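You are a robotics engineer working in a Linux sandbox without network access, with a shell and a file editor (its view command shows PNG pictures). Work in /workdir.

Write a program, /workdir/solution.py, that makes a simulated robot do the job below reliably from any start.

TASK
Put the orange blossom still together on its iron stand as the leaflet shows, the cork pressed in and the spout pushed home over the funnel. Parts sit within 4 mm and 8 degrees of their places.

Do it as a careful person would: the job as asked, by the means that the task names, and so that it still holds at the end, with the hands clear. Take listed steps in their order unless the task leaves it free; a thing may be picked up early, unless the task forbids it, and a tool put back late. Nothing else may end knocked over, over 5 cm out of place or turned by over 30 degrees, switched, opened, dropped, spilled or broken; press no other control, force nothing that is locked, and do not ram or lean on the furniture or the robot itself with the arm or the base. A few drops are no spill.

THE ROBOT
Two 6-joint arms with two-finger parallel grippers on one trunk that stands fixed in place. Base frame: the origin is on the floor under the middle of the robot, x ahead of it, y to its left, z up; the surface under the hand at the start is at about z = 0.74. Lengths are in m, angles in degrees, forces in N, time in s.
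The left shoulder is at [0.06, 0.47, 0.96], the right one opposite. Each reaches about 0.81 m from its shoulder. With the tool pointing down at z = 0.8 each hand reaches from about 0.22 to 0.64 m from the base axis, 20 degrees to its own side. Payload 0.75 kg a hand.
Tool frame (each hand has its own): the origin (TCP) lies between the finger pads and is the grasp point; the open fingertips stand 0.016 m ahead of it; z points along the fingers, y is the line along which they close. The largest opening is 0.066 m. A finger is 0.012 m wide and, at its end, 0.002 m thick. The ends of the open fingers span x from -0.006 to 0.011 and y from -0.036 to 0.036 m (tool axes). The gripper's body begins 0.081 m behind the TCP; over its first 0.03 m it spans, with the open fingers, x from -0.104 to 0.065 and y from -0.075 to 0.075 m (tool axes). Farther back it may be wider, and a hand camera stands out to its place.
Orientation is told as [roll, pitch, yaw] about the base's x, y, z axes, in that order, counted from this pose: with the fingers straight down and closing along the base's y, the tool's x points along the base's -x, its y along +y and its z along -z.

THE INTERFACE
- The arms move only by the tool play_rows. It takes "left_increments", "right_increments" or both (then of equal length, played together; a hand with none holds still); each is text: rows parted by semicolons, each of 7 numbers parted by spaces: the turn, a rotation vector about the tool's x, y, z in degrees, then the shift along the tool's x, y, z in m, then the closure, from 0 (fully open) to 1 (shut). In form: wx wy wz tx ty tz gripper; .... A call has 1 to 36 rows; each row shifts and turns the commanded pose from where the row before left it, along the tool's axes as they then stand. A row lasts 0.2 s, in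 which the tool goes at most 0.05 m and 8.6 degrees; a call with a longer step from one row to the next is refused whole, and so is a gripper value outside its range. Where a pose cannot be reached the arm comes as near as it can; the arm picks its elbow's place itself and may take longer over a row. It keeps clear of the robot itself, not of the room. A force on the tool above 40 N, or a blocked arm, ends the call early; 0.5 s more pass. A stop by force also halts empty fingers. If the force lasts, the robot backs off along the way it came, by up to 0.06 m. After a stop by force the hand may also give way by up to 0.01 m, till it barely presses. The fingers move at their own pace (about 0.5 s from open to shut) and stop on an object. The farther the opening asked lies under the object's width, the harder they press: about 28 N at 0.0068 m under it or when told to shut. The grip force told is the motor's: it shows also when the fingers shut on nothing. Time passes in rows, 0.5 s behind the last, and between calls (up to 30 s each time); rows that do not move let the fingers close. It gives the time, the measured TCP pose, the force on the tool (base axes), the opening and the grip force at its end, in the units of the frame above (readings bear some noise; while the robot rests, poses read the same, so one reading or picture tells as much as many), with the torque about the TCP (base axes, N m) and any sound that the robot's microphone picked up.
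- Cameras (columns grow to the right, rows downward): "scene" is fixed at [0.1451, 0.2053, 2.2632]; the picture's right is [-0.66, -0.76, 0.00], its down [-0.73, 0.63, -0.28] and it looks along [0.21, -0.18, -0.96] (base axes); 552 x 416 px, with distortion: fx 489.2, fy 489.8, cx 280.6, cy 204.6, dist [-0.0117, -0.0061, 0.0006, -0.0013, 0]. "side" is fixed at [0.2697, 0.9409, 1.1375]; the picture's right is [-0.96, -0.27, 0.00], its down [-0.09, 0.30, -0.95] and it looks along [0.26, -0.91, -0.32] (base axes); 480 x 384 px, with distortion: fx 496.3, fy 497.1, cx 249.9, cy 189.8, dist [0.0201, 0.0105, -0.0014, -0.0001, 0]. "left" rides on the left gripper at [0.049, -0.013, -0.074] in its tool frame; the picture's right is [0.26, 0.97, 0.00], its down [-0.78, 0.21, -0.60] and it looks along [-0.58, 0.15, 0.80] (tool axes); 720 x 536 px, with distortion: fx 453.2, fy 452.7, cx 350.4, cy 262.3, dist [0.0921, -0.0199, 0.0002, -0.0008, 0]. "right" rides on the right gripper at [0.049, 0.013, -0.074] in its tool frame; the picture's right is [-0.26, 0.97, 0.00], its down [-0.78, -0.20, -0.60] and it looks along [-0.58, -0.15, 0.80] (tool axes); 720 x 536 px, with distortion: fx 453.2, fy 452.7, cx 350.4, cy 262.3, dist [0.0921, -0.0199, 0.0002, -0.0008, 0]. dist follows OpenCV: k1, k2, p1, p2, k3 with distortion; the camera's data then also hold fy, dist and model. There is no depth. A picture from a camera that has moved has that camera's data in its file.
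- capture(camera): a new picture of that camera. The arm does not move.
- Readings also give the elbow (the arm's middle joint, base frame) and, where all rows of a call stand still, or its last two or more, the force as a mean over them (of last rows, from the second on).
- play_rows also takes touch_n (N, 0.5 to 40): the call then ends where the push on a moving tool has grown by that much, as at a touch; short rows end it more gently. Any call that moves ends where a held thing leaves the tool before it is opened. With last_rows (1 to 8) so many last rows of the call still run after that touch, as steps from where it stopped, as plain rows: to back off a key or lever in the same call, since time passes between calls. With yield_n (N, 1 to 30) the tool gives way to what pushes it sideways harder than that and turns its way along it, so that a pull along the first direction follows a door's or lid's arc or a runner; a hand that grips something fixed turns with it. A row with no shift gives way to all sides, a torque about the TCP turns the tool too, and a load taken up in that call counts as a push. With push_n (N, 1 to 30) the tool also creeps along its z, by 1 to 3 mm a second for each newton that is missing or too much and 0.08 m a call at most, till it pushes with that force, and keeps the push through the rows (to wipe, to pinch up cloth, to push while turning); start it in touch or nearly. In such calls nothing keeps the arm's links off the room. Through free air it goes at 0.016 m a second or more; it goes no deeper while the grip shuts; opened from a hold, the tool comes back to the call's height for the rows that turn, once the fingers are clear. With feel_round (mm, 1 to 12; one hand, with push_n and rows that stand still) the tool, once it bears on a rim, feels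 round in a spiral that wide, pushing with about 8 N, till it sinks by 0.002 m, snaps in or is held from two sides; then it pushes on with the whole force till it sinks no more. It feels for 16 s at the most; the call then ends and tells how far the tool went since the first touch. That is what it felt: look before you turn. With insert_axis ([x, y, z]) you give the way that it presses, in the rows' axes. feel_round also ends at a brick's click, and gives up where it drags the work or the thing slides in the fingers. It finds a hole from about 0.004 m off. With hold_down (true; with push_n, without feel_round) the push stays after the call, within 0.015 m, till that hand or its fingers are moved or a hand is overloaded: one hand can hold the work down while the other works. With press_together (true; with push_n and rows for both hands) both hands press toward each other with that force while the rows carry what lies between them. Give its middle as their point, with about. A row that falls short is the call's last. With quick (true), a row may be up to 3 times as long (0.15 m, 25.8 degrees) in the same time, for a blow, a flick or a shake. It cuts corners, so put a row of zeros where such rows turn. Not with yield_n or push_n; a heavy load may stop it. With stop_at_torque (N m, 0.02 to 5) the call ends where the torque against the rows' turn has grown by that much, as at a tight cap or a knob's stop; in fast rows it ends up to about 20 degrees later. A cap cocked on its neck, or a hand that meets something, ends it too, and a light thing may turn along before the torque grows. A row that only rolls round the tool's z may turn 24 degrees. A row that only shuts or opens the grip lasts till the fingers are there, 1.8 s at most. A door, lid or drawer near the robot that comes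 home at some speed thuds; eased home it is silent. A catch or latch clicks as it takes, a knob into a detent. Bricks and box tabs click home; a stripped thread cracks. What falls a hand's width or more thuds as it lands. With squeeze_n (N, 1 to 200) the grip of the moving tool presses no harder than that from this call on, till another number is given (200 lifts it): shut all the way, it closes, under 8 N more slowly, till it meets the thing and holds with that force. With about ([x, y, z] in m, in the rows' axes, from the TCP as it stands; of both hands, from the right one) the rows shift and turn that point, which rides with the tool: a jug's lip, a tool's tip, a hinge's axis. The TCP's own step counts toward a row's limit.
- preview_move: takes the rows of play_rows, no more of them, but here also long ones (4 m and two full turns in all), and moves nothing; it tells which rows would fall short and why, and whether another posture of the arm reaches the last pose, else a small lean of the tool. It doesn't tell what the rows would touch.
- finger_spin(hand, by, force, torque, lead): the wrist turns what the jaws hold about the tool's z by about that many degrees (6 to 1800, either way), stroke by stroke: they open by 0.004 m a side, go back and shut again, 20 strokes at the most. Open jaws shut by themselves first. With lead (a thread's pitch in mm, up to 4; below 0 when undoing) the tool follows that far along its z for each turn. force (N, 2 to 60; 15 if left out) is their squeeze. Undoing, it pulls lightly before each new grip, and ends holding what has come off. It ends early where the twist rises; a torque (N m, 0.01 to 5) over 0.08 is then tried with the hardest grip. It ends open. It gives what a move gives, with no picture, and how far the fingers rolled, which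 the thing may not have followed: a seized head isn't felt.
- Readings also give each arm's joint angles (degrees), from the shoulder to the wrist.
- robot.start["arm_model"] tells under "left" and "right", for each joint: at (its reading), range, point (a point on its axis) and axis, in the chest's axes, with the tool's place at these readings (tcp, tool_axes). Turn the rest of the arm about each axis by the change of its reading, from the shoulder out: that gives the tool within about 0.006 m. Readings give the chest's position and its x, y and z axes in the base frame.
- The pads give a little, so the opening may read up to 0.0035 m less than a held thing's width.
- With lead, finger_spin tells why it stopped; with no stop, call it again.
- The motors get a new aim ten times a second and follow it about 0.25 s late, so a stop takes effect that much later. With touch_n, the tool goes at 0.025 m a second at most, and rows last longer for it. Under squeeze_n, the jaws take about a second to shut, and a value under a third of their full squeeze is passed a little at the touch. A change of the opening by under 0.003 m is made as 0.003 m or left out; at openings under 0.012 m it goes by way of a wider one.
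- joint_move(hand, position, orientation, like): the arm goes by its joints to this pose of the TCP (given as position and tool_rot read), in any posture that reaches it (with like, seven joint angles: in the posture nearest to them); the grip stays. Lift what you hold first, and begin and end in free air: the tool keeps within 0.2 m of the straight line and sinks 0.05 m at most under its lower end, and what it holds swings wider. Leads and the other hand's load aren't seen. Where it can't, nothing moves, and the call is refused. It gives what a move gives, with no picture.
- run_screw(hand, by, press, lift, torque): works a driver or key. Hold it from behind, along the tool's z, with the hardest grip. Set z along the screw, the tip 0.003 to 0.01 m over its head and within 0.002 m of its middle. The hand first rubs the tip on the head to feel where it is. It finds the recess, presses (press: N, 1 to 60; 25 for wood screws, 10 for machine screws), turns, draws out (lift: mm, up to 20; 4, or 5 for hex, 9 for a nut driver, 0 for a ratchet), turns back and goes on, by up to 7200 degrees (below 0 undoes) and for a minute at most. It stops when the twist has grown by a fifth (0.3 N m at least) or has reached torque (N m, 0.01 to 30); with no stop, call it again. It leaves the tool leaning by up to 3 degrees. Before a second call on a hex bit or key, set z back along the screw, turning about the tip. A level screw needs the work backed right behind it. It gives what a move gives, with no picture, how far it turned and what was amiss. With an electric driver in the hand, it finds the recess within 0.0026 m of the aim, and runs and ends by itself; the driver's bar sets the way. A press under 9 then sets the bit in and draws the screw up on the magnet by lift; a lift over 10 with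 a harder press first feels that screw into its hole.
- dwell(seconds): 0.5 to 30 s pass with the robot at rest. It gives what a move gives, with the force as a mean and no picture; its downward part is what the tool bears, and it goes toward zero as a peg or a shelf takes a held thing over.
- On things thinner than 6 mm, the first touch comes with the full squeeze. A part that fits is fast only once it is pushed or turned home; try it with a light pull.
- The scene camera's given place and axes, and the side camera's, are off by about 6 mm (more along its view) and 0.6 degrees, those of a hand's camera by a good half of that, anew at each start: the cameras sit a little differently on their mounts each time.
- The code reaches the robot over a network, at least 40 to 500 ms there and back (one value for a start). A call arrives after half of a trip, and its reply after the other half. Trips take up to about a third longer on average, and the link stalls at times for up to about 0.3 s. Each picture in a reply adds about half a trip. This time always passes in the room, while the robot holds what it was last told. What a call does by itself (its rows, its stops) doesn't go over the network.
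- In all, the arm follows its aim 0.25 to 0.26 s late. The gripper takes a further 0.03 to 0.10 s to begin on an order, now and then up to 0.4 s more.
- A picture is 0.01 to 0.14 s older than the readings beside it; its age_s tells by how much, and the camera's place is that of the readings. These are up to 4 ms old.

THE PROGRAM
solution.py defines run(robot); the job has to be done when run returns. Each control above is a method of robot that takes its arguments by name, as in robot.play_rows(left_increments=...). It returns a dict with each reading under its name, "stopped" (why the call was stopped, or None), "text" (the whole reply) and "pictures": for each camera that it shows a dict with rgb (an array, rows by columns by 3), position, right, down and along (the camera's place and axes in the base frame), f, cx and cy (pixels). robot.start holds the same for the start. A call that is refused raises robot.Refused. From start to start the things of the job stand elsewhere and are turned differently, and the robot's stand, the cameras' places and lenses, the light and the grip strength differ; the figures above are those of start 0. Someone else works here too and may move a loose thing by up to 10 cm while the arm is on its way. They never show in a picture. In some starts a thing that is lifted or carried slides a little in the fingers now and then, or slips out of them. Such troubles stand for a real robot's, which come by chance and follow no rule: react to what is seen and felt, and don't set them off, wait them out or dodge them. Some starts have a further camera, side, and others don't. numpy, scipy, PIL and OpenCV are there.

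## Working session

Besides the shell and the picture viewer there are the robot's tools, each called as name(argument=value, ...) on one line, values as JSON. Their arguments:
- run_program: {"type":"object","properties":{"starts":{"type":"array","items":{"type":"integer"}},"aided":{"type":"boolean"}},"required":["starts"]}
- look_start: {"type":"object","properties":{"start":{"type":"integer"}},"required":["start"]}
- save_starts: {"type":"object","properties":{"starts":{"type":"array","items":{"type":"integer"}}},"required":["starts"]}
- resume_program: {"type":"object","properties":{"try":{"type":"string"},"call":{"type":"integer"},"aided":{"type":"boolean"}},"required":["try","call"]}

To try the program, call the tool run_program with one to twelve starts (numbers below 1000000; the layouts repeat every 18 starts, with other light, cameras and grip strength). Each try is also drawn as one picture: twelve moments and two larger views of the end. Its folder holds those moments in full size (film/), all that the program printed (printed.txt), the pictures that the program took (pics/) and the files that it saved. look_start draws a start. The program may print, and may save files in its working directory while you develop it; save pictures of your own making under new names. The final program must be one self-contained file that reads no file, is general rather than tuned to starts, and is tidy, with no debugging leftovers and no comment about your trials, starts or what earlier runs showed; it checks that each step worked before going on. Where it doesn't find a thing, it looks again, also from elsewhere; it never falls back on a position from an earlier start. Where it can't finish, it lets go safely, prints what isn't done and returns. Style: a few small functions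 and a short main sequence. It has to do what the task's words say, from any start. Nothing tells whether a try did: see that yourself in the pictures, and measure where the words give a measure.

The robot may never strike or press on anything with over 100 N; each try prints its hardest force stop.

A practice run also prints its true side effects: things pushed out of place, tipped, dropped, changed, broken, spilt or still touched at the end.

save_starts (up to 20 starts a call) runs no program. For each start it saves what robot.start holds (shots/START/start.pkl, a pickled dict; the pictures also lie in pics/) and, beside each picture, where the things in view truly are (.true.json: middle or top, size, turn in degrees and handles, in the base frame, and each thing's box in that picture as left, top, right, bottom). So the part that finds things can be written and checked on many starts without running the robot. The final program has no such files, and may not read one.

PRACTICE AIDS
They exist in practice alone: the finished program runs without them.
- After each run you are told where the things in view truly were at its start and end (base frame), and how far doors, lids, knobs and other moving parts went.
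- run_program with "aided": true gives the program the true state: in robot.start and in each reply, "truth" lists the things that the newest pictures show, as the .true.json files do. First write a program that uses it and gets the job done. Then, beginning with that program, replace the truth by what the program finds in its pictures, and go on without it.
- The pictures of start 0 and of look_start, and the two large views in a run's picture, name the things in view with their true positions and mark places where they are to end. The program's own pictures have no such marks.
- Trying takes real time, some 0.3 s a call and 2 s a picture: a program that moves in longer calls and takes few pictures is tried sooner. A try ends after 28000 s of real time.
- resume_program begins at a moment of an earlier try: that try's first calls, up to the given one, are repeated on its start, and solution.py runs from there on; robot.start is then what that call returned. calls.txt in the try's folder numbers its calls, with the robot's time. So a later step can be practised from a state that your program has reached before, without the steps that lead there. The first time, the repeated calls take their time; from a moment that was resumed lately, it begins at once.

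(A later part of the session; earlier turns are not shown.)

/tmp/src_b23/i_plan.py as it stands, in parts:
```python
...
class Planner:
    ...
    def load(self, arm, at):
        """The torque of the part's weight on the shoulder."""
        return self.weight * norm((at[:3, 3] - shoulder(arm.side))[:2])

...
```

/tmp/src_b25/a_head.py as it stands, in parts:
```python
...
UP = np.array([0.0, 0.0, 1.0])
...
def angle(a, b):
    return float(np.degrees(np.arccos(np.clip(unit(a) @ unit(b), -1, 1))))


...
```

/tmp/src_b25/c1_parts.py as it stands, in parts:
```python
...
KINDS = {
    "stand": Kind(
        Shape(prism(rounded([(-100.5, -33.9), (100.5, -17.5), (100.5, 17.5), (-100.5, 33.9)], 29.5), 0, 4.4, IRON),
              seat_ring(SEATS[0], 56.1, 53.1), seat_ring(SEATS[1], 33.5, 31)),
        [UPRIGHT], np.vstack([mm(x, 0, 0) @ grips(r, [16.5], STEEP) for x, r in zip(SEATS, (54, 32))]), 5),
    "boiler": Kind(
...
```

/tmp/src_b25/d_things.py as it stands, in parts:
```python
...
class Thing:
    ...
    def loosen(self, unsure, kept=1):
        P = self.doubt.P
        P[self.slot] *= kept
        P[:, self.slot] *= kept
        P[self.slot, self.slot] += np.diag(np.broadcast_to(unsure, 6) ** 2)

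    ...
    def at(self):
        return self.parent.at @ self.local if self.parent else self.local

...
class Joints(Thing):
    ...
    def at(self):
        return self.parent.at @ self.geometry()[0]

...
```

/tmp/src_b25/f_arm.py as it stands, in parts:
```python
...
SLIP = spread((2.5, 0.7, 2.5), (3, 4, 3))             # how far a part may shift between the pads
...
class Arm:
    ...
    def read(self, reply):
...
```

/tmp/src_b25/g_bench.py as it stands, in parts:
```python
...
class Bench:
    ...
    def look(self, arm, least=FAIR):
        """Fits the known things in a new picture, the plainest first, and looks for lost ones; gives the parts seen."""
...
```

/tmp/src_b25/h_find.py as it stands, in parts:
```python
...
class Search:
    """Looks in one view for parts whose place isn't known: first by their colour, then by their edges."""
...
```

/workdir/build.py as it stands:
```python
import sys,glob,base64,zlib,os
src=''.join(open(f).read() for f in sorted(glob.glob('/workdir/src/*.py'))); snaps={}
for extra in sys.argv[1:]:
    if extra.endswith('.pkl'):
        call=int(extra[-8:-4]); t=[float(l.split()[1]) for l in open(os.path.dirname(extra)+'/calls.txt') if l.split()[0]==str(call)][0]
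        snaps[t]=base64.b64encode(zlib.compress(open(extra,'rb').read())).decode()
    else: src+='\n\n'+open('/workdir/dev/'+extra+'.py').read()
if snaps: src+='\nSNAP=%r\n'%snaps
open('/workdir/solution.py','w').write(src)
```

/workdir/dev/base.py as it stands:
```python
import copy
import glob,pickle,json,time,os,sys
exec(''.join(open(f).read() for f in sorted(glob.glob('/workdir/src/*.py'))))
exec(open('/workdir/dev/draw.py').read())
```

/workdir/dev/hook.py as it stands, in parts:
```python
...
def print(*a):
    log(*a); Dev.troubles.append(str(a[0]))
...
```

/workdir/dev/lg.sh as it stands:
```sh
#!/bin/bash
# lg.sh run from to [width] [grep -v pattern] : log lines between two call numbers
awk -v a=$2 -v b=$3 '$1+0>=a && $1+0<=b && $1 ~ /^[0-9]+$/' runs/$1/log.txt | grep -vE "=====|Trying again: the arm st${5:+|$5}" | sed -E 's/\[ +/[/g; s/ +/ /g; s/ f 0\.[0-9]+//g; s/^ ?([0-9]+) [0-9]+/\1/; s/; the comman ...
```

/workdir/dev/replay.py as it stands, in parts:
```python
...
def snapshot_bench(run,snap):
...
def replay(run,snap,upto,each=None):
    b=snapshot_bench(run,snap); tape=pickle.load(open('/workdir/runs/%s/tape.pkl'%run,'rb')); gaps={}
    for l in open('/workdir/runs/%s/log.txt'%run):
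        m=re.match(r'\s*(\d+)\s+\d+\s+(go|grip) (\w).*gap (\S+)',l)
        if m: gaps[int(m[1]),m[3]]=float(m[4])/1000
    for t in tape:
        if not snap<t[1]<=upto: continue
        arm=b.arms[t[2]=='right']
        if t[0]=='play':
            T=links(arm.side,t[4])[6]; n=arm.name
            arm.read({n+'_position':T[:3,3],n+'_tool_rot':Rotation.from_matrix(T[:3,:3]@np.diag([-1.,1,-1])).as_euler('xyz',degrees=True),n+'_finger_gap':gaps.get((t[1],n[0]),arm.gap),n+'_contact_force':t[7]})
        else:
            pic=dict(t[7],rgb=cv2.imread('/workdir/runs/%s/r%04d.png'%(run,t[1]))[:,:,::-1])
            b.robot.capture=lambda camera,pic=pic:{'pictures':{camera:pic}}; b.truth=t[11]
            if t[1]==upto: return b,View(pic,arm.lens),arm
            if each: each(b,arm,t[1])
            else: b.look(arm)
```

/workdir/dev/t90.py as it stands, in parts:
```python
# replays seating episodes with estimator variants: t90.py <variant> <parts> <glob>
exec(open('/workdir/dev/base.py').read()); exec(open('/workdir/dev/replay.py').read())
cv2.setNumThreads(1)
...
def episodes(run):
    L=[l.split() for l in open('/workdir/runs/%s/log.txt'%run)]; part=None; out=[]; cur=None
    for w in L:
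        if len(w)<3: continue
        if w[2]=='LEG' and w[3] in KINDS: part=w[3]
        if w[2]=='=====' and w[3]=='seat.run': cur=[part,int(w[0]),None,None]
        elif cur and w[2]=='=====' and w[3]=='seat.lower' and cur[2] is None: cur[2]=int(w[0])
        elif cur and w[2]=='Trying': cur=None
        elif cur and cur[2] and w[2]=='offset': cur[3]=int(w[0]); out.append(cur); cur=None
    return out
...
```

```bash
cd /workdir && cat dev/t51.py; python3 build.py >/dev/null; cd dev && python3 t51.py '../runs/025_*' 2>&1 | tail -30 || true; ls /workdir/runs | tail -20
```

```text
exec(open('/workdir/dev/base.py').read())
np.set_printoptions(precision=1,suppress=True,linewidth=200)
for f in sorted(glob.glob(sys.argv[1]+'/tape.pkl')):
    T={}
    for t in pickle.load(open(f,'rb')):
        if t[0]=='look': T.update(t[11])
    if 'stand' not in T: continue
    S=true_pose('stand',T['stand']); out=[]
    def ideal(n): return S if n=='stand' else ideal(KINDS[n].support)@KINDS[n].seat
    for n in ORDER:
        if n in T:
            d=(np.array(T[n]['centre'])-apply(ideal(n),np.array(CENTRES[n])/1000))@S[:3,:3]*1000
            if norm(d)<30: out.append('%s %.1f %.1f %.1f t%.0f'%(n[:4],*d,T[n]['tilt'])+(' y%.0f'%wrap(T[n]['yaw']-T['stand']['yaw']) if n in('cooler','spout') else ''))
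    print(f.split('/')[1],' | '.join(out))
runs boil 0.1 -0.2 0.5 t0 | pan 0.5 -1.0 0.0 t0 | siev 1.5 -2.8 0.0 t0 | ring 1.0 -1.9 0.5 t0 | cool -1.3 -2.8 -0.1 t0 y0 | cork -0.5 -3.2 0.1 t0 | lid -1.2 -2.0 0.4 t0 | bott -0.5 0.0 0.5 t0 | funn -1.4 -0.5 0.5 t0 | spou -0.2 -1.4 -0.5 t2 y0
runs boil 0.5 -0.9 0.5 t0 | pan 1.0 -1.8 0.0 t0 | siev 0.1 -2.3 0.0 t0 | ring 0.6 -3.1 0.5 t0 | cool -1.3 -2.5 -0.1 t0 y0 | cork -0.2 -2.5 0.1 t0 | lid -0.4 -1.4 0.4 t0 | bott -0.3 -1.3 0.5 t0 | funn -0.3 -1.3 0.5 t0 | spou -0.5 -0.9 -0.5 t2 y0
runs boil -0.2 0.4 0.5 t0 | pan 0.1 -0.5 0.0 t0 | siev 1.8 1.0 0.0 t0 | ring -0.6 -1.7 0.5 t0 | cool -1.5 -1.7 -0.1 t0 y1 | cork -0.7 -4.2 0.1 t0 | lid -1.6 -2.0 0.4 t0 | bott 0.2 -0.7 0.5 t0 | funn -0.0 0.3 0.5 t0 | spou -1.3 0.4 -0.5 t2 y1
runs boil -0.2 -2.6 0.5 t0 | pan 0.1 -3.6 0.0 t0 | siev 2.0 -3.1 0.0 t0 | ring 1.3 -4.3 0.5 t0 | cool -0.5 -4.6 -0.1 t0 y2 | cork 0.7 -7.4 0.1 t0 | lid 1.3 -4.3 0.4 t0 | bott 0.5 0.9 0.5 t0 | funn 0.7 -0.1 0.5 t0 | spou 0.1 -2.2 -0.5 t2 y2
runs boil 1.0 0.1 0.5 t0 | pan 1.4 -0.8 0.0 t0 | siev 1.0 0.1 0.0 t0 | ring 0.5 -1.2 0.5 t0 | cool -1.4 -0.8 -0.1 t0 y-2 | cork -0.0 1.0 0.1 t0 | lid -0.8 -0.7 0.4 t0 | bott -1.0 0.0 0.5 t0 | funn -0.6 -0.9 0.5 t0 | spou -0.3 -3.2 -0.5 t2 y-2
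runs boil -1.7 -1.1 0.5 t0 | pan -2.3 -2.4 0.0 t0 | siev -1.7 -1.1 0.0 t0 | ring -2.0 -3.3 0.5 t0 | cool -4.2 -2.4 -0.1 t0 y0 | cork -2.4 -2.0 0.1 t0 | lid -2.6 -1.4 0.4 t0 | bott -0.8 0.6 0.5 t0 | funn 0.4 -0.1 0.5 t0 | spou -3.0 -1.6 -0.5 t2 y0
runs boil -0.0 -2.2 0.5 t0 | pan -1.0 -2.3 0.0 t0 | siev -2.1 -1.4 0.0 t0 | ring -2.0 -2.4 0.5 t0 | cool -3.9 -3.1 -0.1 t0 y-1 | cork -3.3 -1.0 0.1 t0 | lid -3.1 -1.5 0.4 t0 | bott 0.4 -0.1 0.5 t0 | funn 1.4 -0.0 0.5 t0 | spou -3.5 -3.7 -0.5 t7 y-2
runs boil -1.1 -0.2 0.5 t0 | pan -1.0 -1.2 0.0 t0 | siev -1.0 -2.2 0.0 t0 | ring -2.0 -1.2 0.5 t0 | cool -4.0 -1.1 -0.1 t0 y1 | cork -2.9 -2.8 0.1 t0 | lid -2.1 -0.2 0.4 t0 | bott -0.9 -0.3 0.5 t0 | funn -1.9 -0.4 0.5 t0 | spou -3.0 0.6 -0.5 t2 y1
runs boil -1.7 -0.7 0.5 t0 | pan -1.8 0.3 0.0 t0 | siev -1.0 1.5 0.0 t0 | ring -1.8 0.3 0.5 t0 | cool -3.9 0.8 -0.1 t0 y-1 | cork -3.1 2.7 0.1 t0 | lid -3.0 1.2 0.4 t0 | bott -0.6 -2.0 0.5 t0 | funn -1.4 -3.2 0.5 t0 | spou -3.2 -1.2 -0.5 t4 y-1
runs boil -0.4 0.4 0.5 t0 | pan -1.4 0.0 0.0 t0 | siev 0.5 0.7 0.0 t0 | ring -0.1 -0.6 0.5 t0 | cool -2.2 0.4 -0.1 t0 y-2 | cork -0.9 3.3 0.1 t0 | lid -0.1 -0.6 0.4 t0 | bott -0.8 -1.0 0.5 t0 | funn 0.5 -1.6 0.5 t0 | spou -1.1 -3.3 -0.5 t4 y-2
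runs boil -0.2 1.2 0.5 t0 | pan 0.7 1.7 0.0 t0 | siev 0.3 0.3 0.0 t0 | ring 0.7 1.7 0.5 t0 | cool 0.1 2.0 -0.1 t0 y-2 | cork 1.5 4.0 0.1 t0 | lid 1.2 0.8 0.4 t0 | bott 1.1 -0.1 0.5 t0 | funn 1.1 -0.1 0.5 t0 | spou 0.9 -0.3 -0.5 t4 y-2
runs boil -0.2 -1.3 0.5 t0 | pan 0.0 -3.3 0.0 t0 | siev -0.1 -2.3 0.0 t0 | ring 2.1 -4.1 0.5 t0 | cool 1.1 -3.7 -0.1 t0 y0 | cork 1.8 -4.1 0.1 t0 | lid 1.0 -3.2 0.4 t0
023_start43
023_start44
023_start45
023_start46
023_start47
024_start36
025_start48
025_start49
025_start50
025_start51
025_start52
025_start53
025_start54
025_start55
025_start57
025_start58
025_start59
025_start60
026_start49
027_start49
```

```bash
cd /workdir && cat > dev/t94.py <<'EOF'
# replays spout seating with roll loosening: t94.py <deg> runs...
exec(open('/workdir/dev/base.py').read()); exec(open('/workdir/dev/replay.py').read())
cv2.setNumThreads(1)
np.set_printoptions(precision=1,suppress=True,linewidth=200,sign=' ')
DEG=float(sys.argv[1])
def spans(run):
    L=[l.split() for l in open('/workdir/runs/%s/log.txt'%run)]; part=None; cur=None
    for w in L:
        if len(w)<3: continue
        if w[2]=='LEG' and w[3] in KINDS: part=w[3]
        if w[2]=='=====' and w[3]=='seat.run' and part=='spout': cur=int(w[0])
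        elif cur and (w[2]=='Trying' or w[2]=='=====' and w[3]=='let_go'): yield cur,int(w[0]); cur=None
for run in sys.argv[2:]:
    tape=pickle.load(open('/workdir/runs/%s/tape.pkl'%run,'rb'))
    for first,last in list(spans(run))[:1]:
        b=snapshot_bench(run,first); part=b.parts['spout']; holder=next(a for a in b.arms if a.held); n=0; Search.find=lambda *a:None; out=[]
        for t in tape:
            if not first<t[1]<=last: continue
            if t[0]=='reply' and t[2]!='capture':
                for a in b.arms: a.read(t[4])
            elif t[0]=='look':
                arm=b.arms[t[2]=='right']
                if arm is not holder:
                    holder.pad.loosen(SLIP/2 if n==0 else SLIP/4); n+=1
                    w=np.r_[0,0,0,part.local[:3,0]]*np.radians(DEG); b.doubt.P[part.slot,part.slot]+=np.outer(w,w)
                pic=dict(t[7],rgb=cv2.imread('/workdir/runs/%s/r%04d.png'%(run,t[1]))[:,:,::-1])
                b.robot.capture=lambda camera,pic=pic:{'pictures':{camera:pic}}
                seen=b.look(arm)
                tr=t[11].get('spout')
                out.append('%s%s %.0f/%s'%(t[2][0],'' if part in seen else '?',angle(part.at[:3,2],UP),'%.0f'%tr['tilt'] if tr else '-'))
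        print(run[-2:],first,' '.join(out),flush=True)
EOF
export OMP_NUM_THREADS=1 OPENBLAS_NUM_THREADS=1; cd dev; (time python3 t94.py 0 025_start{48,49,51,52,53,54,55,57,58,59} > /tmp/a0.txt 2>&1) 2>&1 | grep real & python3 t94.py 8 025_start{48,49,51,52,53,54,55,57,58,59} > /tmp/a8.txt 2>&1; wait; cat /tmp/a0.txt; echo; cat /tmp/a8.txt
```

```text
real	2m31.885s
48 678 r 2/4 l 1/4 r? 0/3 l 2/3 r? 0/2 l 1/2 r? 0/1 l 0/1 r? 0/1 l 1/1
49 568 r 3/5 l 3/5 r? 1/3 l 1/3 r? 0/2 l 0/2 r? 0/3 l 0/3 r? 0/3 l 0/3 r? 0/2 l 0/2 r? 0/2 l 0/2 r? 0/3 l 0/3 r? 1/4 l 1/4 r 4/5 l 3/5 r 1/1 l 2/1 r 2/2 l 2/2 r 2/2 l 1/2 r 2/2 l 2/2 r 2/2 l 2/2
51 567 r 1/0 l 1/1 r 0/1 l 1/1 r 1/1 l 0/1 r? 0/1 l 0/1
52 698 r 2/1 l 1/1 r? 1/2 l 1/2 r? 0/2 l 1/3 r? 0/2 l 1/2
53 780 r 0/1 l 0/1 r 0/1 l 0/1 r 0/1 l 0/1 r? 0/1 l 0/1
54 652 r 1/2 l 0/2 r? 1/8 l 0/8 r? 0/7 l 0/7 r? 1/8 l 1/8
55 680 r 2/2 l 2/2 r? 1/1 l 1/1 r? 0/1 l 0/1 r? 1/1 l 0/1
57 648 r 1/21 l 4/21 r 1/17 l 4/17 r 1/14 l 3/14 r 1/11 l 3/11 r 1/8 l 3/8 r 2/4 l 1/4
58 682 r 2/6 l 2/6 r? 0/6 l 0/6 r? 0/6 l 0/6 r? 0/7 l 1/7
59 764 r 2/1 l 5/1 r 2/4 l 2/4 r 0/3 l 0/3 r 1/3 l 1/3 r 1/3 l 0/3 r 1/3 l 1/3

48 678 r 2/4 l 3/4 r? 2/3 l 4/3 r? 2/2 l 3/2 r? 1/1 l 1/1 r? 1/1 l 2/1
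49 568 r 5/5 l 5/5 r? 3/3 l 4/3 r? 3/2 l 3/2 r? 4/3 l 0/3 r? 0/3 l 0/3 r? 0/2 l 0/2 r? 1/2 l 1/2 r? 1/3 l 3/3 r? 3/4 l 7/4 r 8/5 l 6/5 r 3/1 l 2/1 r 2/2 l 6/2 r 5/2 l 9/2 r 9/2 l 15/2 r 15/2 l 14/2
51 567 r 3/0 l 1/1 r 0/1 l 1/1 r 0/1 l 0/1 r? 0/1 l 0/1
52 698 r 2/1 l 3/1 r? 2/2 l 0/2 r? 1/2 l 1/3 r? 1/2 l 2/2
53 780 r 0/1 l 0/1 r 0/1 l 0/1 r 0/1 l 0/1 r? 0/1 l 0/1
54 652 r 1/2 l 5/2 r? 5/8 l 4/8 r? 4/7 l 8/7 r? 7/8 l 7/8
55 680 r 2/2 l 2/2 r? 0/1 l 1/1 r? 1/1 l 0/1 r? 1/1 l 0/1
57 648 r 1/21 l 22/21 r 18/17 l 18/17 r 15/14 l 15/14 r 12/11 l 12/11 r 9/8 l 9/8 r 4/4 l 4/4
58 682 r 2/6 l 4/6 r? 4/6 l 7/6 r? 7/6 l 4/6 r? 4/7 l 5/7
59 764 r 2/1 l 7/1 r 4/4 l 3/4 r 2/3 l 1/3 r 3/3 l 2/3 r 1/3 l 0/3 r 2/3 l 2/3
```

```bash
cd /workdir && cat dev/x9.py; cat dev/t93.py; cat dev/ed.py; cat dev/t37.py; cat dev/fake.py | head -120
```

```text
def run(robot):
    b=Bench(Rec(robot)); L,R=b.arms
    try:
        c=Dev.part=b.parts['cooler']; mid=ideal(b.parts['pan'])[:3,3]+(0,0,0.025)
        for arm,want,reach,steep in ((L,-100,.33,20),(R,90,.33,20),(L,-70,.33,20),(R,60,.33,20),(L,-45,.33,20),(R,30,.33,20),(L,-15,.33,30),(R,60,.28,10),(L,-60,.28,10),(R,45,.33,45),(L,-45,.33,45)):
            settle(c); mark(b,'gauge')
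            got=b.watch(arm,mid,reach,steep,[want+d for d in(-60,60,-120,120,180)]*2); b.look(arm)
            e=arm.lens.at[:3,3]-mid
            log('VIEW',arm.name,want,got,'reach %.2f steep %.0f'%(norm(e),90-angle(e,UP)))
    except Exception: log(traceback.format_exc()); _print(traceback.format_exc()[-300:])
    mark(b,'end')
# single-view offsets from the stand's axis, and what sets of views give
import sys
exec(open('/workdir/dev/t90.py').read().split("if __name__")[0])
run='027_start49'; tape=pickle.load(open('/workdir/runs/%s/tape.pkl'%run,'rb')); Search.find=lambda *a:None
def gauge(calls):
    b=snapshot_bench(run,342); g=Thing(b.doubt); c=b.parts['cooler']
    def V(p,l): g.put(l,UPRIGHT,0); return _View(p,g)
    globals()['View']=V
    for k in ORDER[:5]: p=b.parts[k]; p.local=p.kind.seat
    settle(c)
    for k in('boiler','pan','cooler'): b.parts[k].loosen(spread((1.2,1.2,0),0))
    for k,p in b.parts.items():
        if p.parent is None and k!='stand': p.lost=True
    for t in tape:
        if t[0]=='reply' and t[2]!='capture':
            for a in b.arms: a.read(t[4])
        elif t[0]=='look' and t[1] in calls:
            pic=dict(t[7],rgb=cv2.imread('/workdir/runs/%s/r%04d.png'%(run,t[1]))[:,:,::-1])
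            b.robot.capture=lambda camera,pic=pic:{'pictures':{camera:pic}}; b.look(b.arms[t[2]=='right'])
    o=[(b.parts[k].middle()-apply(ideal(b.parts[k]),b.parts[k].shape.middle))[:2]*1000 for k in('boiler','pan','cooler')]
    print(sys.argv[1],calls,*o,'yaw %.1f'%wrap(heading(c.at[:3,0])-heading(ideal(c)[:3,0])),flush=True)
for calls in eval(sys.argv[2]): gauge(calls)
def sub(f,a,b):
    f='/workdir/'+(f if '/' in f else 'src/'+f+'.py'); s=open(f).read(); assert s.count(a)==1,(f,s.count(a),a); open(f,'w').write(s.replace(a,b))
exec(open('/workdir/dev/base.py').read()); exec(open('/workdir/dev/fake.py').read())
os.makedirs('/tmp/fk%s'%sys.argv[1],exist_ok=True); os.chdir('/tmp/fk%s'%sys.argv[1])
exec(open('/workdir/dev/hook.py').read())
def look(s,arm,least=0):
    for p in s.parts.values(): p.lost=False
    return list(s.parts.values())
Bench.look=look; Arm.holds=lambda s:s.held is not None
_ho=Arm.hold
def hold(s,part,grip): _ho(s,part,inv(part.at)@s.tool.at)
Arm.hold=hold
def learn(s,moved): s.sag=np.zeros(6)
Arm.learn=learn; PLAY[:]=1e-6
_pd=press_down
def press_down(b,arm): _pd(b,arm); b.snapped=True
mark=lambda *a:None
_pr=print
def print(*a):
    _pr(*a)
    if len(Dev.troubles)<4: pickle.dump(snapshot(b),open('/tmp/fs_%d_%d.pkl'%(n,len(Dev.troubles)),'wb'))
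    if len(Dev.troubles)>3: raise SystemError
_tr=Bench.travel
def travel(s,arm,tool):
    pickle.dump((arm.name,tool),open('/tmp/ft_%d_%d.pkl'%(n,len(Dev.troubles)+1),'wb')); _tr(s,arm,tool)
Bench.travel=travel
for n in map(int,sys.argv[1:]):
    b=known(n); b.robot=Rec(b.robot); t0=time.time(); Dev.calls=0; Dev.troubles=[]; log('LAYOUT',n)
    try:
        persist(b,shift_stand,b.parts['stand'])
        for name in('cork','bottle','funnel','spout'): persist(b,sort_out,b.parts[name])
        for name in ORDER:
            persist(b,fit,b.parts[name])
            if name=='cork': persist(b,press_cork,b.parts[name])
        persist(b,look_over); persist(b,withdraw)
    except Exception: _print(traceback.format_exc()[-250:])
    _print(n,'calls',Dev.calls,'rows',b.robot.r.rows,'%.0fs'%(time.time()-t0),Dev.troubles[:4],flush=True)
class Fake:
    """kinematic stand-in for the robot"""
    class Refused(Exception): pass
    def __init__(s,n):
        s.start=pickle.load(open(f'/workdir/shots/{n}/start.pkl','rb')); s.T={h:read_pose(s.start,h) for h in('left','right')}; s.g={'left':0,'right':0}; s.calls=0; s.rows=0
        s.truth={TRUE_NAMES[t['name']]:t for f in glob.glob(f'/workdir/shots/{n}/pics/*.true.json') for t in json.load(open(f))['things'] if t['name'] in TRUE_NAMES}
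    def play_rows(s,**k):
        s.calls+=1
        for h in s.T:
            for r in k.get(h+'_increments','').split(';'):
                if r.strip():
                    v=np.array(r.split(),float); assert norm(v[:3])<=8.6 and norm(v[3:6])<=.05 and 0<=v[6]<=1,v
                    s.T[h]=s.T[h]@pose(v[3:6],Rotation.from_rotvec(v[:3],degrees=True).as_matrix()); s.g[h]=v[6]; s.rows+=1
        d={'stopped':None}
        for h,T in s.T.items():
            d[h+'_position']=T[:3,3]; d[h+'_tool_rot']=Rotation.from_matrix(T[:3,:3]@np.diag([-1.,1,-1])).as_euler('xyz',degrees=True); d[h+'_finger_gap']=0.066*(1-s.g[h]); d[h+'_contact_force']=[0,0,0]; d[h+'_gripper_force']=0
        return d
def known(n):
    r=Fake(n); b=Bench(r); b.surveyed=True
    for k,t in r.truth.items(): p=b.parts[k]; p.put(None,true_pose(k,t),spread(1,1)); p.lost=False
    return b
```

```bash
cd /workdir && cat src/l_stand.py; grep -n "Trying\|Giving\|LEG\|STEP" runs/025_start60/log.txt | cut -c1-170
```

```text
# ---------------------------------------------------------------- sliding the stand to where both arms reach it

BOILER_AT, STAND_HEADING = 0.482 - 0.03j, np.radians(75)   # places on the table are complex numbers here
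GYRATION = 0.075                                           # of the stand's friction on the table
# Ways of shifting the stand, as arrays over many of them: its place and heading so far, the cost, which
# parts it sweeps, and for each pull the arm, the grip, and the places and headings along it.
Ways = namedtuple("Ways", "place yaw cost swept arms grips places yaws")


def some(ways, which):
    return Ways(*(values[which] for values in ways))


def stand_poses(place, yaw):
    return pose(np.stack([place.real, place.imag, np.full(place.shape, TABLE)], -1)) @ turn(2, np.degrees(yaw))


def pulled(place, yaw, pin, stroke, steps=10):
    """The places and headings of the stand while a pin on it is pulled straight."""
    track = [(place, yaw)]
    for _ in range(steps):
        lever = pin * np.exp(1j * yaw)
        yaw = yaw + (lever.conj() * stroke / steps).imag / (GYRATION ** 2 + abs(lever) ** 2)
        place = place + lever + stroke / steps - pin * np.exp(1j * yaw)
        track.append((place, yaw))
    return (np.stack(values, -1) for values in zip(*track))


class Shifting:
    """Searches for the fewest pulls that bring the stand into place, with the fewest parts to put aside."""

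    def __init__(self, bench, fixed):
        self.bench, self.stand, self.rng = bench, bench.parts["stand"], np.random.default_rng(bench.troubles)
        self.others = [part for part in bench.parts.values() if part is not self.stand and not part.lost]
        self.spots = np.array([complex(*part.middle()[:2]) for part in self.others])
        self.radii = np.array([np.percentile(np.linalg.norm((part.skin() - part.middle())[:, :2], axis=1), 98) for part in self.others])
        self.tops = np.array([part.skin()[:, 2].max() for part in self.others])
        self.late = np.array([part.name in LEFT_OF_STILL for part in self.others])
        self.fixed = np.array([part.name in fixed for part in self.others])
        self.bother = 0.7 + 1.5 * ((self.tops > TABLE + 0.06) & ~self.late)
        x = self.stand.skin()[:, 0]
        self.limits = min(bench.top[0][0], x.min() - 0.005), max(bench.top[1][0], x.max() + 0.005)
        self.grips = self.stand.kind.grips
        self.usable = [np.flatnonzero(hand_room(arm, self.stand, 0.025, TABLE) > 0.4) for arm in bench.arms]

    def gaps(self, place, yaw):
        """The room between the stand and each of the other things."""
        q = (self.spots - place[..., None]) * np.exp(-1j * yaw[..., None])
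        x = np.clip(q.real, -0.1, 0.1)
        return np.hypot(q.real - x, np.maximum(abs(q.imag) - 0.0257 + 0.0816 * x, 0)) - 0.0295 - self.radii

    def misplacement(self, ways):
        off = ways.place + SEATS[0] / 1000 * np.exp(1j * ways.yaw) - BOILER_AT
        return (off.real / 0.02) ** 2 + (off.imag / 0.028) ** 2 + (wrap(np.degrees(ways.yaw - STAND_HEADING)) / 16) ** 2

    def in_the_way(self, ways):
        """The parts that are swept, or would be left too near a seat."""
        big, small = (ways.place + x / 1000 * np.exp(1j * ways.yaw) for x in SEATS)
        crowding = (abs(self.spots - big[..., None]) < 0.15) | (abs(self.spots - small[..., None]) < self.radii + 0.06) & self.late
        return (ways.swept | crowding) & ~self.fixed

    def reaches(self, arms, tools):
        """Whether each arm gets through its row of poses, with no joint swinging round on the way."""
        left, right = self.bench.arms
        angles = np.where(arms[:, None, None], right.solve(tools), left.solve(tools))
        return (left.leeway(angles) > 6).all(1) & (abs(np.diff(angles, axis=1)) < 60).all((1, 2))

    def within_limits(self, places, yaws):
        corners = np.array([-0.1 - 0.034j, -0.1 + 0.034j, 0.1 - 0.018j, 0.1 + 0.018j])
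        x = (places[..., None] + np.exp(1j * yaws)[..., None] * corners).real
        return (x.min((1, 2)) - 0.03 > self.limits[0]) & (x.max((1, 2)) + 0.03 < self.limits[1])

    @staticmethod
    def hands(tools):
        """Balls that hold the hand, with room to spare, as it comes, pulls and leaves: their places and radii."""
        hand = hand_balls(0, 0.03)[np.r_[1:FINGER_BALLS:3, FINGER_BALLS:FINGER_BALLS + 11]]
        return apply(np.concatenate([tools, tools[:, [0, -1]] @ STANDOFF], 1), hand[:, :3]), hand[:, 3] + 0.7 * hand[:, 4] + 0.004

    def sweeps(self, places, yaws, tools):
        """Which of the other things the stand or the hand would come too near in each pull."""
        gaps, margin = self.gaps(places, yaws), 0.008 + 0.08 * abs(places - places[:, :1])[..., None]
        swept = (gaps < np.minimum(gaps[:, :1] - 0.002, margin)).any(1)
        balls, room = self.hands(tools)
        flat = balls[..., :2] @ (1, 1j)
        for k, (spot, radius, top) in enumerate(zip(self.spots, self.radii, self.tops)):
            swept[:, k] |= ((abs(flat - spot) < radius + room) & (balls[..., 2] < top + room)).any((1, 2))
        return swept

    def random_pulls(self, ways, count):
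        """Pulls that start from the ways and head more or less for the goal: which way, arm, grip, pin and stroke."""
        rng, i, arms = self.rng, self.rng.integers(len(ways.cost), size=2 * count), np.repeat((0, 1), count)
        grips = np.concatenate([rng.choice(usable, count) for usable in self.usable])
        able = self.reaches(arms, (stand_poses(ways.place[i], ways.yaw[i]) @ self.grips[grips])[:, None])
        i, arms, grips = (np.repeat(values[able], 3) for values in (i, arms, grips))
        pins = (self.grips @ PAD)[grips, :2, 3] @ (1, 1j)
        direct = BOILER_AT + (pins - SEATS[0] / 1000) * np.exp(1j * STAND_HEADING) - ways.place[i] - pins * np.exp(1j * ways.yaw[i])
        stray = rng.choice((0.012, 0.03, 0.1), len(i))
        return i, arms, grips, pins, direct * (1 - 8 * stray * rng.random(len(i))) + stray * (rng.normal(size=(len(i), 2)) @ (1, 1j))

    def extend(self, ways):
        """Many ways that are one pull longer."""
        i, arms, grips, pins, strokes = self.random_pulls(ways, 20000)
        places, yaws = pulled(ways.place[i], ways.yaw[i], pins, strokes)
        tools = stand_poses(places[:, ::5], yaws[:, ::5]) @ self.grips[grips, None]
        able = self.reaches(arms, tools) & self.within_limits(places, yaws)
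        i, arms, grips, strokes, places, yaws, tools = (values[able] for values in (i, arms, grips, strokes, places, yaws, tools))
        swept = ways.swept[i] | self.sweeps(places, yaws, tools)
        history = (np.concatenate([old[i], new[:, None]], 1) for old, new in zip(ways[4:], (arms, grips, places, yaws)))
        longer = Ways(places[:, -1], yaws[:, -1], ways.cost[i] + 1 + 2 * abs(strokes), swept, *history)
        return some(longer, ~(swept & self.fixed).any(1))

    def plan(self):
        """The best way found, as a single one of Ways."""
        at, none = self.stand.at, np.zeros((1, 0), int)
        ways = Ways(np.array([complex(*at[:2, 3])]), np.radians([heading(at[:3, 0])]), np.zeros(1),
                    np.zeros((1, len(self.others)), bool), none, none, np.zeros((1, 0, 11)), np.zeros((1, 0, 11)))
        found = []
        for pulls in range(6):
            total = ways.cost + self.misplacement(ways) + self.in_the_way(ways) @ self.bother
            found += [(total[i], some(ways, i)) for i in np.argsort(total)[:1]]
            if not len(total) or pulls == 5 or min(cost for cost, _ in found) < pulls + 1.2:
                return min(found, key=lambda way: way[0])[1]
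            ways = some(ways, np.argsort(ways.cost + 0.6 * np.sqrt(self.misplacement(ways)) + 0.7 * ways.swept @ self.bother))
            ways = self.extend(some(ways, distinct(ways.place.real // 0.015, ways.place.imag // 0.015, ways.yaw // 0.15)[:300]))

    def keep_off(self, way):
        """Points where no part should be put."""
        outline = thinned(self.stand.shape.skin, 0.015) * 1.1
        tracks = stand_poses(np.append(way.places, way.place), np.append(way.yaws, way.yaw))
        hands = self.hands(stand_poses(way.places, way.yaws) @ self.grips[way.grips, None])
        seats = apply(tracks[-1], [(x / 1000, 0, 0) for x in SEATS])
        return [apply(tracks, outline * (1, 1, 0)).reshape(-1, 3), under(*hands), under(seats, np.array([0.13, 0.055]))]

    def blocking(self, way):
        """The parts to put aside, the tallest first."""
        return sorted(itertools.compress(self.others, self.in_the_way(way)), key=lambda part: -part.skin()[:, 2].max())

    def stuck(self, way):
        """The names of those among them for which there is no room."""
        before, names = self.bench.doubt.save(), []
        for part in self.blocking(way):
            leg = Planner(self.bench, part).aside(self.keep_off(way))
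            if leg.ease < DOABLE:
                names.append(part.name)
            else:
                part.local = leg.local
        self.bench.doubt.restore(before)
        return names


def plan_shift(bench):
    """The way of the stand, the parts to put aside first, and where they must not go."""
    fixed = [*BLOCKS]
    while True:
        shifting = Shifting(bench, fixed)
        way = shifting.plan()
        bench.berth = stand_poses(way.place, way.yaw)
        stuck = shifting.stuck(way)
        if not stuck:
            return way, shifting.blocking(way), shifting.keep_off(way)
        fixed += stuck


def shift_stand(bench, stand):
    """Clears the stand's way and gives it one pull; tells whether it is in place."""
    inspect(bench, stand)
    way, blocking, keep_off = plan_shift(bench)
    for part in blocking:
        persist(bench, put_aside, part, keep_off)
    if len(way.arms):
        track = stand_poses(way.places[0], way.yaws[0])
        pull(bench, bench.arms[way.arms[0]], stand, stand.kind.grips[way.grips[0]], track)
    return not len(way.arms)
1:  0    0 STEP get_ready
16: 16   53 STEP shift_stand stand
20: 18   56 STEP put_aside bottle
24: 20   78 LEG bottle right ease 0.21 to [ 408. -287.] tilt 10 az 89 -> tilt 10 az 90
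47: 39  123 LEG pull stand right [587.3 -23.7] 40 [530.7 -83.3] 68
73: 62  155 STEP put_aside bottle
77: 64  176 LEG bottle right ease 0.21 to [693. -47.] tilt 70 az 90 -> tilt 70 az 20
81: 66  196 Trying again: the bottle isn't where it was.
90: 73  211 LEG bottle right ease 0.21 to [693. -47.] tilt 70 az 90 -> tilt 70 az 20
112: 92  268 LEG pull stand right [532.7 -86.6] 65 [545.6  -8.1] 65
138:115  300 LEG pull stand left [548.8  -8. ] 62 [ 509.1   32.1] 88
165:139  340 STEP sort_out cork
170:142  359 LEG cork right ease 0.78 to [ 468. -167.] tilt 30 az 138 -> tilt 30 az 120
192:160  394 STEP sort_out bottle
193:160  394 STEP sort_out funnel
194:160  394 STEP sort_out spout
195:160  394 STEP fit boiler
200:163  432 LEG boiler left ease 0.72 to stand tilt 40 az 90 -> tilt 40 az -26
259:208  505 STEP fit pan
264:212  523 LEG pan left ease 1.00 to boiler tilt 33 az 26 -> tilt 33 az -30
311:248  599 STEP fit sieve
316:251  612 LEG sieve left ease 0.41 to pan tilt 30 az 90 -> tilt 30 az -46
373:298  689 STEP fit ring
378:301  705 LEG ring left ease 1.00 to pan tilt 30 az -50 -> tilt 30 az -6
426:338  780 STEP fit cooler
431:341  789 LEG cooler right ease 0.73 to pan tilt 40 az 79 -> tilt 40 az 74
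478:377  847 STEP fit cork
483:380  863 LEG cork right ease 0.64 to cooler tilt 53 az 119 -> tilt 128 az 74
522:410  925 STEP g cork
546:432  970 STEP fit lid
550:434  975 LEG lid right ease 1.00 to cooler tilt 40 az 90 -> tilt 40 az 14
601:474 1035 STEP fit bottle
606:478 1054 LEG bottle left ease -0.64 to stand tilt 20 az 90 -> tilt 20 az -76
607:478 1054 Trying again: no hand can carry the bottle.
612:480 1060 LEG bottle left ease -0.64 to stand tilt 30 az -110 -> tilt 30 az -26
613:480 1060 Trying again: no hand can carry the bottle.
618:482 1066 LEG bottle left ease -0.64 to stand tilt 20 az 110 -> tilt 20 az -36
619:482 1066 Trying again: no hand can carry the bottle.
624:484 1072 LEG bottle left ease -0.64 to stand tilt 30 az -160 -> tilt 30 az -76
625:484 1072 Trying again: no hand can carry the bottle.
630:486 1081 LEG bottle left ease -0.64 to stand tilt 30 az -180 -> tilt 30 az -96
631:486 1081 Trying again: no hand can carry the bottle.
636:488 1087 LEG bottle left ease -0.64 to stand tilt 20 az -160 -> tilt 20 az -76
637:488 1087 Trying again: no hand can carry the bottle.
643:491 1094 LEG bottle left ease -0.64 to stand tilt 20 az 120 -> tilt 20 az -75
644:491 1094 Trying again: no hand can carry the bottle.
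649:493 1100 LEG bottle left ease -0.64 to stand tilt 30 az -150 -> tilt 30 az -66
650:493 1100 Trying again: no hand can carry the bottle.
655:495 1108 LEG bottle left ease -0.64 to stand tilt 30 az 140 -> tilt 30 az -56
656:495 1108 Trying again: no hand can carry the bottle.
661:498 1122 LEG bottle left ease -0.64 to stand tilt 20 az -140 -> tilt 20 az -56
662:498 1122 Trying again: no hand can carry the bottle.
663:498 1122 Giving up: no hand can carry the bottle. Not done: seating the bottle, seating the funnel, seating the spout, the last check.
664:498 1122 STEP g
666:498 1122 STEP withdraw
```

```bash
cd /workdir && bash dev/lg.sh 025_start55 335 356 200; bash dev/lg.sh 025_start52 34 44 200; bash dev/lg.sh 025_start59 385 400 200; grep -h "STOP\|Trying" runs/025_start*/log.txt | cut -c10-150 | sort | uniq -c | sort -rn | head -30
```

```text
335 look l pan 0.72 sieve 0.71 stand 0.76 ring 0.87 bottl 0.81 | err [2.1 -2.4 1.4] tilt 0.3/0.0 rel [0.9 -0.6 0.5] off [-0.1 -2.6 73.5] pad [1.2 -0.2 -1.1 -0.2 -0.1 -0.1]
336 look r sieve 0.76 pan 0.78 cork 0.86 | err [1.9 -2.3 1.4] tilt 0.4/0.0 rel [0.3 -0.6 0.7] off [-0.7 -2.6 73.7] pad [1.7 -0.2 -1.3 -0.3 -0. 0.1]
336 offset 73.7 2.7 turned 0.4
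337 go r 2 at [476 -47 954] miss [0.2 -0.4 6.8] 0.6d sag [-0. -1.3 0.6 0.1 -0.6 0.1] F [-3.5 -4.8 -0.4] gap 20.8
338 look l pan 0.70 sieve 0.75 stand 0.78 ring 0.85 bottl 0.83 | err [2.1 -1.8 0.7] tilt 0.1/0.0 rel [0.5 -0. -0. ] off [0.5 -0. 71. ] pad [1.6 -0.1 -1.4 -0. 0.1 0.1]
339 look r sieve 0.76 pan 0.78 cork 0.87 | err [1.8 -1.7 0.7] tilt 0.3/0.0 rel [-0.3 -0. -0.1] off [-0.3 -0. 70.9] pad [1.6 -0.2 -1.3 -0.2 0. 0.1]
339 offset 70.9 0.4 turned 0.5
340 go r 3 at [477 -46 946] miss [0.6 0.8 1.1] 0.4d sag [-0. -1.2 0.5 0.1 -0.3 0.1] F [1.2 2. 2.4] gap 20.8
341 look l pan 0.72 sieve 0.77 stand 0.78 ring 0.89 bottl 0.79 | err [1.8 -1.7 0.8] tilt 0.4/0.0 rel [-0.2 0. -0. ] off [0.8 1.1 63. ] pad [1.6 -0.2 -1.3 0.1 0.5 -0. ]
342 look r sieve 0.80 pan 0.82 | err [2. -1.8 1.7] tilt 0.1/0.0 rel [-0. -0. 0.7] off [1. 1. 62.7] pad [1.5 -0.2 -1.3 -0.3 0.1 -0.2]
342 offset 62.7 1.3 turned 0.1
343 go r 3 at [476 -47 937] miss [-0.5 -0.7 -3.4] 0.5d sag [0. -1.2 0.4 -0.1 -0.4 0.1] F [5.3 7.2 -0.3] gap 20.8
344 go r 3 at [476 -46 930] miss [-0.5 0.3 -0.8] 0.3d sag [0. -1.2 0.3 0.1 -0.4 -0. ] F [4.2 5.4 0.7] gap 20.8
345 go r 4 at [476 -46 921] miss [0.2 0.2 0.6] 0.3d sag [0. -1.1 0.1 0.1 -0.1 0.1] F [1.1 0.8 1.1] gap 20.8
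346 go r 4 at [477 -47 910] miss [0.7 -1. -0.3] 0.5d sag [0. -1.3 0.6 0.2 -0.7 -0.1] F [0.3 0.6 1.1] gap 20.8
347 go r 4 at [477 -46 901] miss [0.9 -0. 1.1] 0.1d sag [0. -1.4 1.1 0.2 -1. 0. ] F [1. 1.4 1.9] gap 20.8
348 go r 4 at [475 -48 889] miss [-1. -1.4 -2.2] 0.4d sag [0. -1. 0.1 0.2 -0.4 0.2] F [2. 1.8 1.1] gap 20.8
349 go r 3 at [475 -48 889] miss [-1.1 -1.5 7.1] 0.4d sag [0. -0.3 0.1 0.1 -1.2 0.8] F [1.3 1.5 0.1] gap 20.8
353 grip r gap 41.6 force 0.1
354 go r 7 at [455 -47 933] miss [-1.1 0.7 -9.4] 1.0d sag [-0.1 -2.3 0.4 -0.1 -0.4 0.1] F [-0.3 0.1 -3. ] gap 41.6
355 go l 5 at [338 -12 907] miss [-0.1 -1.1 -1.1] 0.5d sag [-0.1 -0.5 0.8 -0.7 -0.8 0.8] F [0. -1. 2.5] gap 66.0
356 look l pan 0.69 coole 0.80 bottl 0.81 stand 0.85 cork 0.87 | err [-0.9 -2.8 1.7] tilt 0.7/0.0 rel [-2.2 -0.7 1.4] off [-2.2 -2.8 1.4]
34 go l 28 at [476 159 806] miss [0.2 -1.9 6.1] 1.2d sag [0.2 -0.1 -0.4 -0.4 0.1 0.2] F [1.5 -1.5 1.5] gap 16.0
35 look l spout 0.76 pan 0.75 ring 0.88 | err [3. 0.2 0. ] tilt 89.6/90.0 yaw 59.8/59.0 pad [1.3 0.4 -1. 0.3 0.2 -0.5]
36 go l 5 at [477 158 771] miss [0.4 -3.3 0.9] 0.4d sag [0.1 -0.2 0. -0.5 0.1 0.3] F [-5. 4.1 1.9] gap 16.0
37 go l 1 at [475 160 768] miss [-1.3 -0.8 -1.8] 0.2d sag [-0.1 -0.3 0. -0.5 0.1 0.1] F [1.8 -3.4 -0.3] gap 16.0
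38 go l 2 at [475 162 761] miss [-1. 1. -1.8] 0.1d sag [-0.1 -0.2 -0.1 -0.5 0.4 -0. ] F [0.6 -0.4 1.3] gap 16.0
39 go l 2 at [478 160 761] miss [1.8 -0.9 3.5] 0.2d sag [-0.1 -0.1 0.4 -0.6 -0.1 0. ] F [-6.2 4.7 5. ] gap 16.0
40 go l 2 at [478 160 760] miss [2.1 -0.7 3.3] 0.7d sag [-0.1 0.3 0.3 -0.3 0.1 -0. ] F [4.2 -5.5 15.6] gap 16.0
41 STOP stopped in row 1 (left hand): the force on the tool passed its limit at 40 N (the readings are from after the stop)
44 grip l gap 56.2 force 0.1
386 go r 48 at [289 -276 792] miss [0.4 0.4 -0.9] 0.9d sag [-0.2 -0.4 0.1 0.1 -0.1 -0.3] F [0. 1.2 1.4] gap 50.0
387 look r lid 0.73 cork 0.84 | err [-3. -1.6 0.5] tilt 180.0/180.0
388 go r 3 at [289 -297 775] miss [1.1 -1.7 -0.2] 0.4d sag [0.1 -0.5 0.2 0.2 -0.2 -0.2] F [0.6 1.7 1.8] gap 50.0
389 look r lid 0.61 cork 0.80 | err [-3. -1.6 0.6] tilt 179.8/180.0
390 go r 3 at [289 -308 767] miss [0.1 0.1 0.6] 0.5d sag [0.1 -0.2 -0.1 0.3 0.1 -0.5] F [-0.3 1.7 1.8] gap 50.0
391 go r 3 at [290 -315 761] miss [0.5 -0.3 0.2] 0.1d sag [0.1 -0.1 -0.2 0.4 0.2 -0.4] F [0.5 1.6 1.8] gap 50.0
392 grip r gap 20.3 force 33.5
393 go r 6 at [290 -316 789] miss [0.7 0.4 -0.7] 0.3d sag [0.1 -0.2 -0. 0.4 0.3 -0.1] F [2.7 2.6 -4.3] gap 20.3
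394 look r cork 0.74 lid 0.61 | err [-3.4 -3.1 3.4] tilt 178.9/180.0 pad [-0.7 1.8 -1.1 -1.5 0.5 -0.4]
394 Trying again: the right arm has no free way.
397 go r 40 at [363 -603 792] miss [-1.1 5.2 -3.4] 1.8d sag [0. -0.6 0.1 -1.1 0.3 0.8] F [0.5 -0.3 1. ] gap 20.4
398 look r cork 0.78 | err [-0.4 0.6 -1.1] tilt 178.3/179.0 pad [-0.9 1.8 -0.8 -1.1 0.5 -0.9]
399 go r 3 at [359 -606 770] miss [0.9 1.2 0.2] 0.3d sag [-0.3 -0.7 0.3 -1.1 0. 0.7] F [2. 0.8 2.7] gap 20.4
400 go r 3 at [358 -608 762] miss [-0.2 -1.4 -0.4] 0.1d sag [-0.2 -0.7 0.3 -1. 0.1 0.8] F [-0.3 1.2 1.6] gap 20.4
     10 Trying again: no hand can carry the bottle.
      3 Trying again: the arm stopped (stopped in row 7 (right hand): the arm was blocked (forearm on something outside); the commanded pose is now t
      3 STOP stopped in row 7 (right hand): the arm was blocked (forearm on something outside); the commanded pose is now the measured one
      2 Trying again: the stand isn't where it was.
      2 Trying again: the bottle isn't where it was.
      2 Trying again: the arm stopped (stopped in row 6 (left hand): the held thing left the tool; the commanded pose is now the measured one).
      2 STOP stopped in row 6 (left hand): the held thing left the tool; the commanded pose is now the measured one
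      1 Trying again: the sieve isn't where it was.
      1 Trying again: the right arm has no free way.
      1 Trying again: the pan has left the fingers.
      1 Trying again: the funnel isn't where it was.
      1 Trying again: the cork isn't where it was.
      1 Trying again: the cork doesn't go into its seat.
      1 Trying again: the arm stopped (stopped in row 6 (right hand): the arm was blocked (forearm on something outside); the commanded pose is now t
      1 Trying again: the arm stopped (stopped in row 5 (right hand): the held thing left the tool; the commanded pose is now the measured one).
      1 Trying again: the arm stopped (stopped in row 5 (right hand): the arm was blocked (forearm on something outside); the commanded pose is now t
      1 Trying again: the arm stopped (stopped in row 4 (left hand): the held thing left the tool; the commanded pose is now the measured one).
      1 Trying again: the arm stopped (stopped in row 17 (left hand): the held thing left the tool; the commanded pose is now the measured one).
      1 Trying again: the arm stopped (stopped in row 12 (right hand): the arm was blocked (forearm on something outside); the commanded pose is now 
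      1 Trying again: the arm stopped (stopped in row 1 (left hand): the held thing left the tool; the commanded pose is now the measured one).
      1 Trying again: the arm stopped (stopped in row 1 (left hand): the force on the tool passed its limit at 40 N (the readings are from after the 
      1 Trying again: the arm stopped (right hand out of reach, approached as far as the arm can).
      1 Trying again: a pose is out of the left arm's reach.
      1 STOP stopped in row 6 (right hand): the arm was blocked (forearm on something outside); the commanded pose is now the measured one
      1 STOP stopped in row 5 (right hand): the held thing left the tool; the commanded pose is now the measured one
      1 STOP stopped in row 5 (right hand): the arm was blocked (forearm on something outside); the commanded pose is now the measured one
      1 STOP stopped in row 4 (left hand): the held thing left the tool; the commanded pose is now the measured one
      1 STOP stopped in row 17 (left hand): the held thing left the tool; the commanded pose is now the measured one
      1 STOP stopped in row 12 (right hand): the arm was blocked (forearm on something outside); the commanded pose is now the measured one
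      1 STOP stopped in row 1 (left hand): the held thing left the tool; the commanded pose is now the measured one
```

```bash
cd /workdir && grep -n "blocked\|out of reach\|arm's reach" runs/025_start*/log.txt | grep Trying | cut -c1-200; grep -n "would meet" runs/025_start*/log.txt runs/025_start*/calls.txt runs/025_start*/printed.txt | cut -c1-300; bash dev/lg.sh 025_start59 0 900 170 | grep -B4 -A3 "STOP.*forearm" | cut -c1-170 | head -90
```

```text
runs/025_start55/log.txt:429:351  861 Trying again: the arm stopped (right hand out of reach, approached as far as the arm can).
runs/025_start57/log.txt:243:199  555 Trying again: a pose is out of the left arm's reach.
runs/025_start59/log.txt:511:410  993 Trying again: the arm stopped (stopped in row 7 (right hand): the arm was blocked (forearm on something outside); the commanded pose is now the measured one).
runs/025_start59/log.txt:515:414  999 Trying again: the arm stopped (stopped in row 6 (right hand): the arm was blocked (forearm on something outside); the commanded pose is now the measured one).
runs/025_start59/log.txt:519:418 1005 Trying again: the arm stopped (stopped in row 7 (right hand): the arm was blocked (forearm on something outside); the commanded pose is now the measured one).
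runs/025_start59/log.txt:617:498 1222 Trying again: the arm stopped (stopped in row 12 (right hand): the arm was blocked (forearm on something outside); the commanded pose is now the measured one).
runs/025_start59/log.txt:621:502 1228 Trying again: the arm stopped (stopped in row 7 (right hand): the arm was blocked (forearm on something outside); the commanded pose is now the measured one).
runs/025_start59/log.txt:625:506 1234 Trying again: the arm stopped (stopped in row 5 (right hand): the arm was blocked (forearm on something outside); the commanded pose is now the measured one).
405 look r cork 0.80 | err [-0.4 0.9 -0.6] tilt 179.7/180.0
406 go r 17 at [367 -537 864] miss [-4.6 -0.5 2. ] 0.4d sag [0.2 0.2 -0.4 -0.9 0.2 0.3] F [5. 0. -1.8] gap 66.0
407 look r +cork | err [-2.4 2. 0.4] tilt 178.7/180.0
407 LEG cork right ease 0.58 to cooler tilt 51 az 90 -> tilt 128 az 90
409 STOP stopped in row 7 (right hand): the arm was blocked (forearm on something outside)
412 grip r gap 62.0 force 0.0
413 STOP stopped in row 6 (right hand): the arm was blocked (forearm on something outside)
416 grip r gap 66.0 force 0.1
417 STOP stopped in row 7 (right hand): the arm was blocked (forearm on something outside)
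419 go r 8 at [331 -686 855] miss [-3.1 1.1 -8.5] 1.8d sag [-0.1 -1.1 -0.5 0.1 0.2 -0.1] F [4.2 -4.3 -1.1] gap 66.0
420 look r lid 0.72 stand 0.83 funne 0.86 cork 0.86 boile 0.55 funne 0.69 bottl 0.79 +cork | err [-5. -0.9 0.2] tilt 178.9/180.0
420 LEG cork right ease 0.56 to cooler tilt 51 az -110 -> tilt 128 az 70
--
493 go l 32 at [318 472 1105] miss [-0.1 2.2 4.1] 1.5d sag [1.9 0.1 -0.3 -1.4 0.1 1.9] F [4.4 -0.4 3.2] gap 65.6
494 go r 18 at [344 -544 865] miss [-2.3 -0.2 2.1] 0.4d sag [0.1 -0.6 -0.2 -0.2 -0.4 0.3] F [4. 0.1 -1.4] gap 66.0
495 look r +cork | err [-1.4 1.5 0.7] tilt 178.6/180.0
495 LEG cork right ease 0.25 to cooler tilt 51 az 80 -> tilt 131 az 93
497 STOP stopped in row 12 (right hand): the arm was blocked (forearm on something outside)
500 grip r gap 62.0 force 0.1
501 STOP stopped in row 7 (right hand): the arm was blocked (forearm on something outside)
504 grip r gap 66.0 force 0.1
505 STOP stopped in row 5 (right hand): the arm was blocked (forearm on something outside)
507 go r 11 at [325 -667 873] miss [0.2 -0.9 -3.6] 0.1d sag [0.2 -1.1 -0.3 -0.1 0.1 0.3] F [4.6 -3.1 -1.8] gap 66.0
508 look r lid 0.74 +cork | err [-3.4 -0.6 0.6] tilt 178.7/180.0
508 LEG cork right ease 0.28 to cooler tilt 51 az -121 -> tilt 131 az 83
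```

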